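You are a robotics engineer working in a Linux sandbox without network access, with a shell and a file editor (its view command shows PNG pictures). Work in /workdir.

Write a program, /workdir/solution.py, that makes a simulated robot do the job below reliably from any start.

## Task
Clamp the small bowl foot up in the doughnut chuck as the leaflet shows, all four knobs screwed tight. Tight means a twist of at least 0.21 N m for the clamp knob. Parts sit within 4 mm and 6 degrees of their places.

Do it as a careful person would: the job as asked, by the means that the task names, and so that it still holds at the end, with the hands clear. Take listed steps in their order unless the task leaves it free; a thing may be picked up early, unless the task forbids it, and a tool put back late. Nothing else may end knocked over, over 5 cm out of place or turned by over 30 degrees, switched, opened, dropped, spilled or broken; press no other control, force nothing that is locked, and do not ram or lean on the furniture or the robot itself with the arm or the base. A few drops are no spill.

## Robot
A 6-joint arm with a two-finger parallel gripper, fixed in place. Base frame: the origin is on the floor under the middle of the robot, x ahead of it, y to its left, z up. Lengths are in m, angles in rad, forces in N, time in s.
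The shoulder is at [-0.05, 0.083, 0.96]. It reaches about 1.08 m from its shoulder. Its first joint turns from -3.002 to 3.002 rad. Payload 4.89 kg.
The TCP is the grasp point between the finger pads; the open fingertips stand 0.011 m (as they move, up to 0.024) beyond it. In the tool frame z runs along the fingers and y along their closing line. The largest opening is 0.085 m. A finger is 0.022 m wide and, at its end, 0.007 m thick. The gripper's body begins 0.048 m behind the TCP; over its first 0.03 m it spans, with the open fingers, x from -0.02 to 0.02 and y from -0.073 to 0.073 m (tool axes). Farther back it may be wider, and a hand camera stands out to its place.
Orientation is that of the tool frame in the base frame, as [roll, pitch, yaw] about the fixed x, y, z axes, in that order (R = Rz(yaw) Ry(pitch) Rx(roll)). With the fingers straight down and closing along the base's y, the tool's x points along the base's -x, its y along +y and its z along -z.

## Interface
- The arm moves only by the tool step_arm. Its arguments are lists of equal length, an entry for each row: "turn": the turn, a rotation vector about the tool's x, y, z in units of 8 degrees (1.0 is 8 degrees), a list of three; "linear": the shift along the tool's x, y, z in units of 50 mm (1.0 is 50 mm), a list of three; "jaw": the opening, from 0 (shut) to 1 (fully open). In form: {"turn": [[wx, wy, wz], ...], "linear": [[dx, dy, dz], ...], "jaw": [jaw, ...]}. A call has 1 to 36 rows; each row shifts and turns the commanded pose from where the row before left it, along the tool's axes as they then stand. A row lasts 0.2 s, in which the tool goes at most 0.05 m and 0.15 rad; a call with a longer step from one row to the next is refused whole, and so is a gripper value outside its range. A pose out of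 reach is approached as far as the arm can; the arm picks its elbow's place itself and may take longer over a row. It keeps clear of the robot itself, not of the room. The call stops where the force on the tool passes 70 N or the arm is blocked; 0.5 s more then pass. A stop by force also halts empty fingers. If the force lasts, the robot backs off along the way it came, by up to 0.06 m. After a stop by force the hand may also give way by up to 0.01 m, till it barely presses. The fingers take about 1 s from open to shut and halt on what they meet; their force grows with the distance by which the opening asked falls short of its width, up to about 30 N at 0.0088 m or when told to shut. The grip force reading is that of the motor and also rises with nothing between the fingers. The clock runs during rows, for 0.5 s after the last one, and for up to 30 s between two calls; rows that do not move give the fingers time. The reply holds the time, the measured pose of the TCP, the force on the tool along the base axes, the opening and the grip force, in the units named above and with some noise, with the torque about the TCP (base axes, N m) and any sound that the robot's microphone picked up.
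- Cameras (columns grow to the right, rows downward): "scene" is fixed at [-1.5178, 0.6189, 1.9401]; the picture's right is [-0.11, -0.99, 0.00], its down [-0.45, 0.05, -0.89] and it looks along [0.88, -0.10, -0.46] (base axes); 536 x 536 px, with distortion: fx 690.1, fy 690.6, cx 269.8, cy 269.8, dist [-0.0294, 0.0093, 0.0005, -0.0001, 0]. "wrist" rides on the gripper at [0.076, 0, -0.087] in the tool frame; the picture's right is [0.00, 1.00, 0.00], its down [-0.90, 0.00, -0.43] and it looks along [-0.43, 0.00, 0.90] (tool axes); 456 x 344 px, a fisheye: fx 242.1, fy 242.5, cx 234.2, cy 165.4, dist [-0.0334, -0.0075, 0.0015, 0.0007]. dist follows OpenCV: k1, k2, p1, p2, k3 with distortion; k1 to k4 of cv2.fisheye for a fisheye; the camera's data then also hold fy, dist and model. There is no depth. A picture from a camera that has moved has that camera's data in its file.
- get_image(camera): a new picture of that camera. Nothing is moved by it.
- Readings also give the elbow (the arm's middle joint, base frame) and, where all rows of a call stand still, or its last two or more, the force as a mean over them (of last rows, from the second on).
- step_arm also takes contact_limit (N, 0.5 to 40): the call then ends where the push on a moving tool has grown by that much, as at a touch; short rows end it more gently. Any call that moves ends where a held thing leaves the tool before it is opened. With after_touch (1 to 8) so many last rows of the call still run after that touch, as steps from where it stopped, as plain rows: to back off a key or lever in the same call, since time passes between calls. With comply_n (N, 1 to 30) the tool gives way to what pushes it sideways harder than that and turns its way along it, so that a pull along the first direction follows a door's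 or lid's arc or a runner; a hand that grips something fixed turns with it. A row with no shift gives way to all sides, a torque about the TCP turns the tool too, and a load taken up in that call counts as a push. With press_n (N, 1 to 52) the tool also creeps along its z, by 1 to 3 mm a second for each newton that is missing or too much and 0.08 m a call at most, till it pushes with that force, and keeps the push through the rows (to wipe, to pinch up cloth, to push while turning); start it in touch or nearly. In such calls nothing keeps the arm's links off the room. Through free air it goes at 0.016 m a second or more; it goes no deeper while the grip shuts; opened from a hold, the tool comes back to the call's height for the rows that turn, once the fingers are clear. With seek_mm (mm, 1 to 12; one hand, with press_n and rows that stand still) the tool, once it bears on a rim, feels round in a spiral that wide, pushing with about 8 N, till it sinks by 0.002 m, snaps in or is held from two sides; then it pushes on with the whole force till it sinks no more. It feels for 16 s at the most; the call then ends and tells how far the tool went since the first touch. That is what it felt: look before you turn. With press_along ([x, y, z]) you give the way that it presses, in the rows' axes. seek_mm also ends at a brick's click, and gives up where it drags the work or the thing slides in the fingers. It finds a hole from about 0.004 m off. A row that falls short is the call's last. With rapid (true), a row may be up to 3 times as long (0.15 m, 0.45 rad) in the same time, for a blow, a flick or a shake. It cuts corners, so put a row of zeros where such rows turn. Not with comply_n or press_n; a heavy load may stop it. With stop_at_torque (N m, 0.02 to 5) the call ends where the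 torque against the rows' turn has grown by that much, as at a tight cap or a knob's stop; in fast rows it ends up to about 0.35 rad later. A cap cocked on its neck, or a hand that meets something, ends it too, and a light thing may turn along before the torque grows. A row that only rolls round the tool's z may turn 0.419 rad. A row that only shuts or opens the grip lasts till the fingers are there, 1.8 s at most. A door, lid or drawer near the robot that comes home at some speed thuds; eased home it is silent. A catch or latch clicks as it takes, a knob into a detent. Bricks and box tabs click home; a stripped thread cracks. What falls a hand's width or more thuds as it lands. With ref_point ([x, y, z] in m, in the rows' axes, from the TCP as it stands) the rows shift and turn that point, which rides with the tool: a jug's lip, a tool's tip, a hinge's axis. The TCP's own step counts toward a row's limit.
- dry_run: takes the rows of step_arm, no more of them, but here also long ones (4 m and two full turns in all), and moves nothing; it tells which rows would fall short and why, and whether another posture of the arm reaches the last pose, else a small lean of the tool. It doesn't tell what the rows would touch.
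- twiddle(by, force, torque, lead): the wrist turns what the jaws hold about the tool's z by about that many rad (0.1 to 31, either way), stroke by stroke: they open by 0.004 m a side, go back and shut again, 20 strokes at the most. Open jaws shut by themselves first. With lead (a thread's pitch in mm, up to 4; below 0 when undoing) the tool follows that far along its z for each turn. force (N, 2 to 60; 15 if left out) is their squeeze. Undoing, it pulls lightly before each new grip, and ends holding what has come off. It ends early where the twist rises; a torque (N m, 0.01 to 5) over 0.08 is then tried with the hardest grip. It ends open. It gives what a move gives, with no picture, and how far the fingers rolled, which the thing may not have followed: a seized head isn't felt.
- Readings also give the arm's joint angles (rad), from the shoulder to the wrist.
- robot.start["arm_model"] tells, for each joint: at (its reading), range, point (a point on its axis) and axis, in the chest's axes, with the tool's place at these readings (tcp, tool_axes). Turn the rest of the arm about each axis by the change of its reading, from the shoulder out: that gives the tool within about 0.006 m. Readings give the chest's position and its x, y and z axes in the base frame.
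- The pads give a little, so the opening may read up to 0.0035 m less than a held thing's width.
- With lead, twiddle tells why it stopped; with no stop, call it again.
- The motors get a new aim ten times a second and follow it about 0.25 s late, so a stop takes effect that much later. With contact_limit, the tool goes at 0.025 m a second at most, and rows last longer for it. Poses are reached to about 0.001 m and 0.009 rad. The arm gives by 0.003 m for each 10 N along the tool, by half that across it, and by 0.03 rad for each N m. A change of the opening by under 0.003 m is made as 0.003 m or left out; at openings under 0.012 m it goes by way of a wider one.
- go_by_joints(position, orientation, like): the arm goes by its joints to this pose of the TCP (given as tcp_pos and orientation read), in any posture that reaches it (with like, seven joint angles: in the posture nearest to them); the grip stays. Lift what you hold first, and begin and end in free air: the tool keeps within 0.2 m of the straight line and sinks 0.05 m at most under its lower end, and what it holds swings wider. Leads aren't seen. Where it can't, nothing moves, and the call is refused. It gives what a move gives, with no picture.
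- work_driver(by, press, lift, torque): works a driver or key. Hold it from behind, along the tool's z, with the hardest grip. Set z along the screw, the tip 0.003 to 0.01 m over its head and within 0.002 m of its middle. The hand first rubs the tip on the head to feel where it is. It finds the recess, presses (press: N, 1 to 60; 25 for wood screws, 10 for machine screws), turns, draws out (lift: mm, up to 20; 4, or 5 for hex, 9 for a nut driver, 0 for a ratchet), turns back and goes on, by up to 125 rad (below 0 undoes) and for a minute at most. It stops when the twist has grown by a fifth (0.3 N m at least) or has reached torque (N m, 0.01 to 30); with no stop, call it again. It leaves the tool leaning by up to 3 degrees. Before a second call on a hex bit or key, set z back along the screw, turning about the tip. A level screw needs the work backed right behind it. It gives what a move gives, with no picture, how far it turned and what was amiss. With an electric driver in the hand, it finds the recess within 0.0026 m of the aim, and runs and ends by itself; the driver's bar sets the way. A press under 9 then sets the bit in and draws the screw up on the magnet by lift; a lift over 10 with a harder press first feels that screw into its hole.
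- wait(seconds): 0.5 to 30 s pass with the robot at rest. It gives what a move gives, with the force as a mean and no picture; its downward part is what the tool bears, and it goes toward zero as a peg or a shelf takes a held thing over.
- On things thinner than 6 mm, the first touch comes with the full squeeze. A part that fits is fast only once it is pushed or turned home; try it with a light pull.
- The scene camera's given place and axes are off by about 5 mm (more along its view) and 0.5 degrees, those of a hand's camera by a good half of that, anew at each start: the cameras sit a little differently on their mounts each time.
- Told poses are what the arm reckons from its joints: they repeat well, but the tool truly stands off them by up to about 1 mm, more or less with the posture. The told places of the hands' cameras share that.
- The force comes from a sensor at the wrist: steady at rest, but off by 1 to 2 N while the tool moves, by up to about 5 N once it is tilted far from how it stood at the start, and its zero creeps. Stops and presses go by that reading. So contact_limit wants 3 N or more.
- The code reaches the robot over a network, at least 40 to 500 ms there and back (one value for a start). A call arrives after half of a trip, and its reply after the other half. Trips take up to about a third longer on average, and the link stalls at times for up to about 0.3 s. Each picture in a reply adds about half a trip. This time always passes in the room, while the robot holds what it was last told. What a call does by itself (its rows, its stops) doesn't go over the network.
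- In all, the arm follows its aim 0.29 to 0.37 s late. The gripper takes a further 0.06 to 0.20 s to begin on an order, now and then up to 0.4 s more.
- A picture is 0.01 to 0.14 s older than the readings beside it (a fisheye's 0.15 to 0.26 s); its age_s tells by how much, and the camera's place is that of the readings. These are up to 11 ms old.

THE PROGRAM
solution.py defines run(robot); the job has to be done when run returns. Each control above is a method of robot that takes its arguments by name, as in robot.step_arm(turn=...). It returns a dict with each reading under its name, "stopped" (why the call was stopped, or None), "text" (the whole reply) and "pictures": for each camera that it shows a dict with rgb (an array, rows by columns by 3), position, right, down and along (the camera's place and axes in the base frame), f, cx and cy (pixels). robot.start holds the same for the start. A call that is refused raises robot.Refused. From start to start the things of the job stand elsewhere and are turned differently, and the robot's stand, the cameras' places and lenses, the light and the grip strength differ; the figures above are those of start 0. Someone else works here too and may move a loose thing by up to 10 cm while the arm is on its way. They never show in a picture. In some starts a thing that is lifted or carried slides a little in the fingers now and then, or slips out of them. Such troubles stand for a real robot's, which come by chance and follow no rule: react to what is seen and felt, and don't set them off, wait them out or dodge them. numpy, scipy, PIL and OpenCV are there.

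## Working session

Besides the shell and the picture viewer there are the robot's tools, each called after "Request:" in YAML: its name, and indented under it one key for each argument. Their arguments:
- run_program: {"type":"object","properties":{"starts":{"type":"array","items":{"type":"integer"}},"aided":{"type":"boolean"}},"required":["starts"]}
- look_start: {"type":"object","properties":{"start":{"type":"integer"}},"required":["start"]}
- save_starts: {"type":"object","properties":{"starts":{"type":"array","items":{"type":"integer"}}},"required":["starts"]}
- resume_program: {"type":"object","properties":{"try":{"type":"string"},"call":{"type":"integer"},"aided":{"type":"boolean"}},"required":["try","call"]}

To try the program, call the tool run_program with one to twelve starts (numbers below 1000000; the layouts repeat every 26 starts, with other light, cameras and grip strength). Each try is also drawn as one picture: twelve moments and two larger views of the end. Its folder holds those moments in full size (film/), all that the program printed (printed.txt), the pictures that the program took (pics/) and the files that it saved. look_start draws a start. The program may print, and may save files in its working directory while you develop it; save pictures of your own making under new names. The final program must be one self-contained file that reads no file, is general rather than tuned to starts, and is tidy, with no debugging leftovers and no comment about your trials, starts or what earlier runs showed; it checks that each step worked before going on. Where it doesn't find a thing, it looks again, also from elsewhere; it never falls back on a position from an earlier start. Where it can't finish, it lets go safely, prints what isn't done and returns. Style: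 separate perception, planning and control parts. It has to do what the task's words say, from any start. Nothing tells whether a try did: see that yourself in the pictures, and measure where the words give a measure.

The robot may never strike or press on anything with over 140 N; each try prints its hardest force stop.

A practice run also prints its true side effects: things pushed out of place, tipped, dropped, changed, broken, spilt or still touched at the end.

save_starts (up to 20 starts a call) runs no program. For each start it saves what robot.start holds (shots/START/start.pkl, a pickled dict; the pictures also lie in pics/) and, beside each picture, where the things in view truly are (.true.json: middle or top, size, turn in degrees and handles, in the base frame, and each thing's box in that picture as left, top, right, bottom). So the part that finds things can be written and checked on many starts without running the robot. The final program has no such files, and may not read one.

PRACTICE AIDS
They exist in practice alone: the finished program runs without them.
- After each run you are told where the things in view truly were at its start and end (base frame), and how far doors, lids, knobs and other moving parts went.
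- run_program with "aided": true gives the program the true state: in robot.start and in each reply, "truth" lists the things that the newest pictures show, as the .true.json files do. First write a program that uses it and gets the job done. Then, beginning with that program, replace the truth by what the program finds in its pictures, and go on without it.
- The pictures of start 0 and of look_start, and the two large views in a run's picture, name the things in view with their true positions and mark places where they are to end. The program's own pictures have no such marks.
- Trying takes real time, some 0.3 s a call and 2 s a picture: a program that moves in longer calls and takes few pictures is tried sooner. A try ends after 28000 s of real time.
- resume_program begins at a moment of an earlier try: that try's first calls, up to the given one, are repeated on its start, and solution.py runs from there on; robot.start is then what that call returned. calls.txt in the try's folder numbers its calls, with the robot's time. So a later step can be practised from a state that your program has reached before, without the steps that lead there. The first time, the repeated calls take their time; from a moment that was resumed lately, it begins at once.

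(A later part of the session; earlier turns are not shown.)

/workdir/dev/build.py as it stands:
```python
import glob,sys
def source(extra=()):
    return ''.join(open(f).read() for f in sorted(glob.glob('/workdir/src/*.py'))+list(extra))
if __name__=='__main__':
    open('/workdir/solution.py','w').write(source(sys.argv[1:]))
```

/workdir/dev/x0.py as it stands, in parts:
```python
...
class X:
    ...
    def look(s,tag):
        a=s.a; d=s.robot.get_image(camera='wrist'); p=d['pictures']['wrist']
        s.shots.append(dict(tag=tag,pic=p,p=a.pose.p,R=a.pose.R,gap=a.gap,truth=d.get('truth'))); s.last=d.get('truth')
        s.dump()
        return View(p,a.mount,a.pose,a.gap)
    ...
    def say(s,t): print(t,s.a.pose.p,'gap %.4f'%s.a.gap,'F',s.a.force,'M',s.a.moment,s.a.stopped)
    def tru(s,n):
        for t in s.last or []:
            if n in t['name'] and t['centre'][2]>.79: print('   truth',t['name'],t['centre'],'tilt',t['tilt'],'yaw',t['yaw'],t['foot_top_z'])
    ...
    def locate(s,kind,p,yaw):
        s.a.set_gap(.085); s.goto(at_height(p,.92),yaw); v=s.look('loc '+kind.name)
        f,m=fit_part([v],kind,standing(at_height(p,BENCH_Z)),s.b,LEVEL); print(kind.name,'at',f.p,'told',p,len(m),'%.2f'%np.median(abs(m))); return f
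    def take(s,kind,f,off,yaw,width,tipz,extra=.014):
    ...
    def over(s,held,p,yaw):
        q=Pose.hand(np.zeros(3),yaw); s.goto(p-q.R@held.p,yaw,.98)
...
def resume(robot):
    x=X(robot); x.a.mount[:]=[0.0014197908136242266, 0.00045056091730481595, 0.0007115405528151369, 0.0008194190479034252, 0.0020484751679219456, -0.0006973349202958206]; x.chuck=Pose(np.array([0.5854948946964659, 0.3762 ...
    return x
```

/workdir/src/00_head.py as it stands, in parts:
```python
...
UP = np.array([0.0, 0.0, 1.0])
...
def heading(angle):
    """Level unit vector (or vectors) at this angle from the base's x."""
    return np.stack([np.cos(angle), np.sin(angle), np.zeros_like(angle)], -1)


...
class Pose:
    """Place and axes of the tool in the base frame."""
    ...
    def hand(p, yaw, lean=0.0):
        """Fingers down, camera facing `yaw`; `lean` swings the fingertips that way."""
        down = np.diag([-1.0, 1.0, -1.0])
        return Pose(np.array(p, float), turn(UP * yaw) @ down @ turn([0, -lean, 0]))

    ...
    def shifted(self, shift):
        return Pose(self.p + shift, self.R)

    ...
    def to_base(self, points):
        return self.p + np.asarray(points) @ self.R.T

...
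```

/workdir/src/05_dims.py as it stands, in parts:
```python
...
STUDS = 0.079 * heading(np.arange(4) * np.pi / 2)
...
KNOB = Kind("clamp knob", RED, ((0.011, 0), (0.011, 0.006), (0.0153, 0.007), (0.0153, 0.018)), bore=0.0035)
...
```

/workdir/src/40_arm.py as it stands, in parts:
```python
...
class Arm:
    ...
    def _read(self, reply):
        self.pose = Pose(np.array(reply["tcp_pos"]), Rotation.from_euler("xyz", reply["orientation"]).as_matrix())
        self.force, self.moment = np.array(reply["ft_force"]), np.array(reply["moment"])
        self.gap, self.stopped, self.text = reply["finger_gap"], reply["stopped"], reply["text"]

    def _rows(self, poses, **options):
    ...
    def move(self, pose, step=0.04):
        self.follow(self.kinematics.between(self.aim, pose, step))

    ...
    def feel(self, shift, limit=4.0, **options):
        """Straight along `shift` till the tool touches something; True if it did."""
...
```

Request:
resume_program:
  try: "014_start22"
  call: 264
  aided: true

```text
start 22: the program ran to its end; ended at 667 s after 16 calls; force stops 0; side effects: none; picture: runs/015_start22/film.png
truly, at the start (base frame, m): centring block middle [0.717, 0.245, 0.76], turned -42.0 degrees; rim pad middle [0.303, 0.739, 0.744], turned -101.0 degrees; small tenoned bowl middle [0.536, 0.219, 0.77], turned 68.0 degrees; cork collar middle [0.155, 0.612, 0.744], turned -43.0 degrees; clamp ring middle [0.451, 0.56, 0.746], turned -45.0 degrees; stop sleeve middle [0.707, 0.096, 0.771], turned -37.0 degrees; stop sleeve middle [0.878, 0.327, 0.771], turned -124.0 degrees; stop sleeve middle [0.802, 0.301, 0.771], turned 51.0 degrees; stop sleeve middle [0.673, 0.149, 0.771], turned 78.0 degrees; clamp knob middle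 [0.455, 0.352, 0.749], turned 0.0 degrees; clamp knob middle [0.415, 0.399, 0.749], turned 17.0 degrees; clamp knob middle [0.353, 0.473, 0.749], turned 133.0 degrees; clamp knob middle [0.239, 0.539, 0.749], turned -60.0 degrees
truly, at the end (base frame, m): rim pad middle [0.586, 0.376, 0.8], turned -103.0 degrees; small tenoned bowl middle [0.586, 0.377, 0.834], turned 67.0 degrees; cork collar middle [0.586, 0.377, 0.854], turned -47.0 degrees; clamp ring middle [0.586, 0.376, 0.864], turned -45.0 degrees; stop sleeve middle [0.601, 0.227, 0.749], turned -93.0 degrees; stop sleeve middle [0.878, 0.327, 0.771], turned -124.0 degrees; stop sleeve middle [0.586, 0.455, 0.827], turned 97.0 degrees; clamp knob middle [0.455, 0.352, 0.749], turned 0.0 degrees; clamp knob middle [0.415, 0.399, 0.749], turned 17.0 degrees; clamp knob middle [0.585, 0.455, 0.88], turned 111.0 degrees; clamp knob middle [0.239, 0.539, 0.749], turned -60.0 degrees; doughnut chuck leaflet middle [0.685, 0.569, 0.887], turned -45.0 degrees
ruth clamp knob [0.585, 0.455, 0.881] tilt 0 yaw -82.0 [0.872, 0.891]
['stopped', 'text', 'time_s', 'tcp_pos', 'orientation', 'ft_force', 'mean force', 'moment', 'finger_gap', 'gripper_force', 'joint angles', 'elbow', 'chest position', 'chest axes', 'fingers rolled', 'strokes', 'truth', 'pictures']
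TW {'by': 20, 'force': 15, 'torque': 0.35, 'lead': 1.25} time_s: 643.0 ; tcp_pos: [0.5854, 0.4545, 0.9015] ; orientation: [3.131, 0.007, 2.954] ; mean force: [0.44, -0.47, 0.24] ; moment: [0.06, 0.07, 0.02] ; finger_gap: 0.0476 ; gripper_force: 0.1 ; fingers rolled: 8.43 ; strokes: 6 ; stopped: the twist at the wrist rose to the torque asked for the twist at the wrist rose to the torque asked for
   truth clamp knob [0.585, 0.455, 0.88] tilt 0 yaw 111.0 [0.87, 0.889]
['stopped', 'text', 'time_s', 'tcp_pos', 'orientation', 'ft_force', 'mean force', 'moment', 'finger_gap', 'gripper_force', 'joint angles', 'elbow', 'chest position', 'chest axes', 'fingers rolled', 'strokes', 'truth', 'pictures']
TW {'by': 3, 'force': 30, 'torque': 0.35, 'lead': 1.25} time_s: 656.4 ; tcp_pos: [0.5857, 0.4546, 0.9015] ; orientation: [3.136, 0.007, 2.904] ; mean force: [0.51, -0.57, -0.47] ; moment: [0.05, 0.06, 0.03] ; finger_gap: 0.0476 ; gripper_force: 0.2 ; fingers rolled: 0.0 ; strokes: 2 ; stopped: the twist at the wrist rose to the torque asked for the twist at the wrist rose to the torque asked for
   truth clamp knob [0.585, 0.455, 0.88] tilt 0 yaw 110.0 [0.87, 0.889]
shut [0.5857 0.4546 0.9016] gap 0.0313 F [-1.3 -2.   1.8] M [0.26 0.07 0.01] None
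roll [0.5857 0.4546 0.9016] gap 0.0315 F [ 1.2 -0.1 -0.2] M [ 0.06  0.06 -0.18] stopped in row 3: the torque grew by the amount asked; the commanded pose is now the measured one
-0.25654231986225584 -0.43755350492623557
   truth clamp knob [0.585, 0.455, 0.88] tilt 0 yaw 110.0 [0.87, 0.889]
roll [0.5857 0.4546 0.9016] gap 0.0315 F [ 0.7 -0.4 -0.7] M [ 0.09  0.09 -0.22] stopped in row 3: the torque grew by the amount asked; the commanded pose is now the measured one
-0.2635675051118507 -0.4565423198622558
   truth clamp knob [0.585, 0.455, 0.88] tilt 0 yaw 110.0 [0.87, 0.889]
roll [0.5857 0.4546 0.9016] gap 0.0315 F [ 0.9 -0.4 -0.3] M [ 0.07  0.13 -0.2 ] stopped in row 3: the torque grew by the amount asked; the commanded pose is now the measured one
-0.2775675051118509 -0.46356750511185085
   truth clamp knob [0.585, 0.455, 0.88] tilt 0 yaw 111.0 [0.87, 0.889]
   truth clamp knob [0.585, 0.455, 0.88] tilt 0 yaw 111.0 [0.87, 0.889]
```

```bash
cd /workdir
cat > dev/x2.py <<'E'
def run(robot):
    x=resume(robot); a=x.a; C=x.chuck.p; syaw=np.pi/4; L=heading(x.yaw+np.pi/2); P=lambda *p:np.array([*p,.74])
    def tw(**k):
        r=robot.twiddle(**k); a._read(r); print('TW',k,a.pose.p,r['fingers rolled'],r['strokes'],a.gap, r['stopped']); a.aim=a.pose; x.look('tw'); x.tru('knob')
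    f=x.locate(KNOB,P(.353,.473),x.yaw); h=x.take(KNOB,f,0,x.yaw-.0,.031,.004); h=Pose(np.array([0,0,.0285]),h.R)
    S=x.chuck.to_base(STUDS[1]); yaw=np.pi/4
    x.over(h,S+UP*.09,yaw)
    for off in ((0,0),(.001,0),(0,-.002),(-.003,0),(0.002,.002)):
        print('--- off',off)
        a.move(Pose.hand(S+UP*(.09+.0285)+[*off,0],yaw),.01)
        a.feel(-UP*.016); x.say('down'); x.look('down'); x.tru('knob')
        t=a.text
        a._rows([a.aim]*2,press_n=8,seek_mm=4); x.say('seek'); print([l for l in a.text.split('\n') if l.startswith(('the tool','time','mean'))],t.split('\n')[0]); a.aim=Pose(a.pose.p,a.aim.R); x.look('sought'); x.tru('knob')
        if off!=(0.002,.002):
            a._rows([a.aim.shifted(UP*.002*(i+1)) for i in range(6)],contact_limit=8); x.say('up'); x.look('up'); x.tru('knob')
            if a.stopped: break
    for by in (3,6): tw(by=by,force=15,torque=.3,lead=1.25)
E
python3 dev/build.py dev/x0.py dev/x2.py
```

```text
(no output)
```

Request:
resume_program:
  try: "013_start22"
  call: 232
  aided: true

```text
start 22: the program ran to its end; ended at 494 s after 27 calls; force stops 0; side effects: none; picture: runs/016_start22/film.png
truly, at the start (base frame, m): centring block middle [0.717, 0.245, 0.76], turned -42.0 degrees; rim pad middle [0.303, 0.739, 0.744], turned -101.0 degrees; small tenoned bowl middle [0.536, 0.219, 0.77], turned 68.0 degrees; cork collar middle [0.155, 0.612, 0.744], turned -43.0 degrees; clamp ring middle [0.451, 0.56, 0.746], turned -45.0 degrees; stop sleeve middle [0.707, 0.096, 0.771], turned -37.0 degrees; stop sleeve middle [0.878, 0.327, 0.771], turned -124.0 degrees; stop sleeve middle [0.802, 0.301, 0.771], turned 51.0 degrees; stop sleeve middle [0.673, 0.149, 0.771], turned 78.0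 degrees; clamp knob middle [0.455, 0.352, 0.749], turned 0.0 degrees; clamp knob middle [0.415, 0.399, 0.749], turned 17.0 degrees; clamp knob middle [0.353, 0.473, 0.749], turned 133.0 degrees; clamp knob middle [0.239, 0.539, 0.749], turned -60.0 degrees
truly, at the end (base frame, m): rim pad middle [0.586, 0.376, 0.8], turned -103.0 degrees; small tenoned bowl middle [0.586, 0.377, 0.834], turned 67.0 degrees; cork collar middle [0.586, 0.377, 0.854], turned -47.0 degrees; clamp ring middle [0.586, 0.376, 0.864], turned -45.0 degrees; stop sleeve middle [0.601, 0.227, 0.749], turned -93.0 degrees; stop sleeve middle [0.878, 0.327, 0.771], turned -124.0 degrees; stop sleeve middle [0.586, 0.455, 0.827], turned 97.0 degrees; clamp knob middle [0.455, 0.352, 0.749], turned 0.0 degrees; clamp knob middle [0.415, 0.399, 0.749], turned 17.0 degrees; clamp knob middle [0.585, 0.455, 0.885], turned -22.0 degrees; clamp knob middle [0.239, 0.539, 0.749], turned -60.0 degrees; doughnut chuck leaflet middle [0.685, 0.569, 0.887], turned -45.0 degrees
clamp knob at [0.3531 0.4728 0.74  ] told [0.353 0.473 0.74 ] 66 0.31
grip [0.3532 0.4728 0.7687] gap 0.0320 F [ 0.3 -0.6  0. ] M [0.07 0.05 0.01] None
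lifted [0.3524 0.4722 0.9596] gap 0.0320 F [ 0.2 -0.3 -1.3] M [ 0.04  0.02 -0.01] None
   truth clamp knob [0.352, 0.472, 0.94] tilt 0 yaw 133.0 [0.931, 0.949]
   in hand [0.0001 0.     0.0287] [0.0031 0.0001 0.023 ] 29 0.59 [0.3501 0.4701 0.9366]
--- off (0, 0)
down [0.5857 0.4554 0.9071] gap 0.0320 F [ 0.3 -0.8 -0.3] M [0.05 0.02 0.03] stopped in row 4: the force on the tool changed by as much as was asked; the commanded pose now lies on the row's line, as far along as the tool got
   truth clamp knob [0.585, 0.455, 0.887] tilt 0 yaw 133.0 [0.878, 0.896]
seek [0.5858 0.4552 0.9067] gap 0.0320 F [-0.4  0.7  0.2] M [-0.01  0.03  0.03] stopped in row 2: it sank and bears again, or is held from two sides; the commanded pose is now the measured one
['time_s: 442.5', 'mean force: [1.37, -2.06, 7.02]', 'the tool went since the first touch: [0.0001, -0.0002, -0.0003]'] time_s: 436.0
   truth clamp knob [0.585, 0.455, 0.887] tilt 0 yaw 133.0 [0.878, 0.896]
up [0.5858 0.4553 0.9069] gap 0.0320 F [-0.4 -0.9 -0.3] M [0.03 0.13 0.01] stopped in row 4: the force on the tool changed by as much as was asked; the commanded pose now lies on the row's line, as far along as the tool got
   truth clamp knob [0.585, 0.455, 0.887] tilt 0 yaw 133.0 [0.878, 0.896]
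TW {'by': 3, 'force': 15, 'torque': 0.3, 'lead': 1.25} [0.5852 0.4544 0.9063] 3.002 3 0.0476 None
   truth clamp knob [0.585, 0.455, 0.887] tilt 0 yaw -38.0 [0.877, 0.896]
TW {'by': 6, 'force': 15, 'torque': 0.3, 'lead': 1.25} [0.5851 0.4541 0.9049] 6.004 4 0.0476 None
   truth clamp knob [0.585, 0.455, 0.885] tilt 0 yaw -22.0 [0.876, 0.895]
```

```bash
cd /workdir; cut -c1-190 runs/016_start22/printed.txt
```

```text
clamp knob at [0.3531 0.4728 0.74  ] told [0.353 0.473 0.74 ] 66 0.31
grip [0.3532 0.4728 0.7687] gap 0.0320 F [ 0.3 -0.6  0. ] M [0.07 0.05 0.01] None
lifted [0.3524 0.4722 0.9596] gap 0.0320 F [ 0.2 -0.3 -1.3] M [ 0.04  0.02 -0.01] None
   truth clamp knob [0.352, 0.472, 0.94] tilt 0 yaw 133.0 [0.931, 0.949]
   in hand [0.0001 0.     0.0287] [0.0031 0.0001 0.023 ] 29 0.59 [0.3501 0.4701 0.9366]
--- off (0, 0)
down [0.5857 0.4554 0.9071] gap 0.0320 F [ 0.3 -0.8 -0.3] M [0.05 0.02 0.03] stopped in row 4: the force on the tool changed by as much as was asked; the commanded pose now lies on the row's
   truth clamp knob [0.585, 0.455, 0.887] tilt 0 yaw 133.0 [0.878, 0.896]
seek [0.5858 0.4552 0.9067] gap 0.0320 F [-0.4  0.7  0.2] M [-0.01  0.03  0.03] stopped in row 2: it sank and bears again, or is held from two sides; the commanded pose is now the measured o
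['time_s: 442.5', 'mean force: [1.37, -2.06, 7.02]', 'the tool went since the first touch: [0.0001, -0.0002, -0.0003]'] time_s: 436.0
   truth clamp knob [0.585, 0.455, 0.887] tilt 0 yaw 133.0 [0.878, 0.896]
up [0.5858 0.4553 0.9069] gap 0.0320 F [-0.4 -0.9 -0.3] M [0.03 0.13 0.01] stopped in row 4: the force on the tool changed by as much as was asked; the commanded pose now lies on the row's l
   truth clamp knob [0.585, 0.455, 0.887] tilt 0 yaw 133.0 [0.878, 0.896]
TW {'by': 3, 'force': 15, 'torque': 0.3, 'lead': 1.25} [0.5852 0.4544 0.9063] 3.002 3 0.0476 None
   truth clamp knob [0.585, 0.455, 0.887] tilt 0 yaw -38.0 [0.877, 0.896]
TW {'by': 6, 'force': 15, 'torque': 0.3, 'lead': 1.25} [0.5851 0.4541 0.9049] 6.004 4 0.0476 None
   truth clamp knob [0.585, 0.455, 0.885] tilt 0 yaw -22.0 [0.876, 0.895]
```

```bash
cd /workdir; cat > dev/x2.py <<'E'
def run(robot):
    x=resume(robot); a=x.a; C=x.chuck.p; syaw=np.pi/4; L=heading(x.yaw+np.pi/2); P=lambda *p:np.array([*p,.74])
    def say(t):
        x.look(t); k=min([q for q in x.last if 'knob' in q['name']],key=lambda q:np.linalg.norm(a.pose.p-q['centre']))
        print(t,a.pose.p,a.force,'%.4f'%a.gap,(a.stopped or '')[10:60],k['centre'],k['tilt'],k['foot_top_z'])
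    def pull():
        a.feel(UP*.006,5); say('pull'); return a.stopped
    for p,k,trials in ((P(.353,.473),1,[((-.003,0),0)]),(P(.239,.539),2,[((0,.0015),0)]),(P(.415,.399),3,[((0,0),10),((0,0),6),((0,0),3)])):
        f=x.locate(KNOB,p,x.yaw); h=x.take(KNOB,f,0,x.yaw-.0,.031,.004); h=Pose(np.array([0,0,.0285]),h.R)
        S=x.chuck.to_base(STUDS[k]); yaw=np.pi/4
        x.over(h,S+UP*.09,yaw)
        for off,tilt in trials:
            print('--- off',off,tilt)
            q=Pose.hand(np.zeros(3),yaw,np.radians(tilt)); q.p=S+UP*.09+[*off,0]-q.R@h.p; a.move(q,.01)
            a.feel(-UP*.016); say('down')
            if pull(): break
            a.feel(-UP*.016); say('down')
            a._rows([a.aim]*2,press_n=8,seek_mm=4); a.aim=Pose(a.pose.p,a.aim.R); say('seek')
            if pull(): break
        r=robot.twiddle(by=6,force=15,torque=.3,lead=1.25); a._read(r); a.aim=a.pose; say('tw')
        a.move(a.aim.shifted(UP*.05))
E
python3 dev/build.py dev/x0.py dev/x2.py
```

```text
(no output)
```

Request:
resume_program:
  try: "013_start22"
  call: 232
  aided: true

```text
start 22: the program ran to its end; ended at 610 s after 87 calls; force stops 0; side effects: none; picture: runs/017_start22/film.png
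truly, at the start (base frame, m): centring block middle [0.717, 0.245, 0.76], turned -42.0 degrees; rim pad middle [0.303, 0.739, 0.744], turned -101.0 degrees; small tenoned bowl middle [0.536, 0.219, 0.77], turned 68.0 degrees; cork collar middle [0.155, 0.612, 0.744], turned -43.0 degrees; clamp ring middle [0.451, 0.56, 0.746], turned -45.0 degrees; stop sleeve middle [0.707, 0.096, 0.771], turned -37.0 degrees; stop sleeve middle [0.878, 0.327, 0.771], turned -124.0 degrees; stop sleeve middle [0.802, 0.301, 0.771], turned 51.0 degrees; stop sleeve middle [0.673, 0.149, 0.771], turned 78.0 degrees; clamp knob middle [0.455, 0.352, 0.749], turned 0.0 degrees; clamp knob middle [0.415, 0.399, 0.749], turned 17.0 degrees; clamp knob middle [0.353, 0.473, 0.749], turned 133.0 degrees; clamp knob middle [0.239, 0.539, 0.749], turned -60.0 degrees
truly, at the end (base frame, m): rim pad middle [0.586, 0.376, 0.8], turned -103.0 degrees; small tenoned bowl middle [0.586, 0.377, 0.834], turned 67.0 degrees; cork collar middle [0.586, 0.377, 0.854], turned -47.0 degrees; clamp ring middle [0.586, 0.376, 0.864], turned -45.0 degrees; stop sleeve middle [0.601, 0.227, 0.749], turned -93.0 degrees; stop sleeve middle [0.878, 0.327, 0.771], turned -124.0 degrees; stop sleeve middle [0.586, 0.455, 0.827], turned 97.0 degrees; clamp knob middle [0.455, 0.352, 0.749], turned 0.0 degrees; clamp knob middle [0.585, 0.297, 0.886], turned 26.0 degrees; clamp knob middle [0.585, 0.455, 0.886], turned 140.0 degrees; clamp knob middle [0.506, 0.376, 0.886], turned -42.0 degrees; doughnut chuck leaflet middle [0.685, 0.569, 0.887], turned -45.0 degrees
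5855 0.4551 0.907 ] [-0.7 -0.2  0.7] 0.0313  row 2: it sank and bears again, or is held from t [0.585, 0.455, 0.887] 0 [0.878, 0.896]
pull [0.5855 0.4551 0.907 ] [-0.2 -0.6 -1. ] 0.0313  row 2: the force on the tool changed by as much a [0.585, 0.455, 0.887] 0 [0.878, 0.896]
tw [0.5855 0.4551 0.906 ] [ 0.8 -0.8 -0.7] 0.0476  [0.585, 0.455, 0.886] 0 [0.877, 0.895]
clamp knob at [0.2398 0.5394 0.74  ] told [0.239 0.539 0.74 ] 66 0.25
grip [0.2401 0.5386 0.7679] gap 0.0315 F [ 0.7 -1.  -0.1] M [0.13 0.1  0.01] None
lifted [0.24   0.5391 0.9594] gap 0.0315 F [ 1.1 -1.1 -1. ] M [0.15 0.16 0.01] None
   truth clamp knob [0.585, 0.455, 0.886] tilt 0 yaw 140.0 [0.877, 0.895]
   truth clamp knob [0.24, 0.539, 0.941] tilt 0 yaw -60.0 [0.932, 0.95]
   in hand [-0.0003  0.0009  0.0279] [0.001  0.0005 0.0247] 33 0.82 [0.239  0.5387 0.9347]
--- off (0, 0.0015) 0
down [0.5067 0.3765 0.9056] [ 0.7 -0.7  0.9] 0.0315  row 4: the force on the tool changed by as much a [0.506, 0.376, 0.887] 0 [0.878, 0.896]
pull [0.5066 0.3769 0.9058] [ 0.6 -1.4  0. ] 0.0315  row 2: the force on the tool changed by as much a [0.506, 0.377, 0.887] 0 [0.878, 0.897]
tw [0.5063 0.376  0.9046] [ 0.8 -0.6 -0.3] 0.0476  [0.506, 0.376, 0.886] 0 [0.877, 0.895]
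clamp knob at [0.415  0.3997 0.74  ] told [0.415 0.399 0.74 ] 66 0.26
grip [0.4152 0.3993 0.7689] gap 0.0315 F [ 0.8 -0.5  0.2] M [0.05 0.09 0.02] None
lifted [0.4143 0.3999 0.9596] gap 0.0315 F [ 0.6 -0.4 -1.5] M [0.05 0.07 0.  ] None
   truth clamp knob [0.414, 0.4, 0.94] tilt 0 yaw 17.0 [0.931, 0.949]
   truth clamp knob [0.585, 0.455, 0.886] tilt 0 yaw 140.0 [0.877, 0.895]
   truth clamp knob [0.506, 0.376, 0.886] tilt 0 yaw -42.0 [0.877, 0.895]
   in hand [-0.0002  0.0005  0.0289] [ 0.0028 -0.      0.0237] 28 0.54 [0.4123 0.3979 0.9359]
--- off (0, 0) 10
down [0.5819 0.2936 0.9071] [ 1.3 -0.2  0.1] 0.0313  row 4: the force on the tool changed by as much a [0.585, 0.297, 0.888] 6 [0.877, 0.9]
pull [0.5818 0.2938 0.9138] [ 0.4 -0.1 -0.6] 0.0313  [0.585, 0.297, 0.895] 6 [0.883, 0.907]
down [0.5818 0.2936 0.9071] [ 1.5 -0.3 -1. ] 0.0313  row 4: the force on the tool changed by as much a [0.585, 0.297, 0.889] 6 [0.877, 0.9]
seek [0.5823 0.2945 0.9055] [ -0.6 -12.7   5.2] 0.0313  [0.585, 0.297, 0.887] 0 [0.878, 0.896]
pull [0.5824 0.2945 0.9055] [ 1.2 -1.5  0.4] 0.0313  row 2: the force on the tool changed by as much a [0.585, 0.297, 0.887] 0 [0.878, 0.896]
tw [0.583  0.2964 0.9037] [ 1.2 -0.4 -0.5] 0.0476  [0.585, 0.297, 0.886] 0 [0.877, 0.895]
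```

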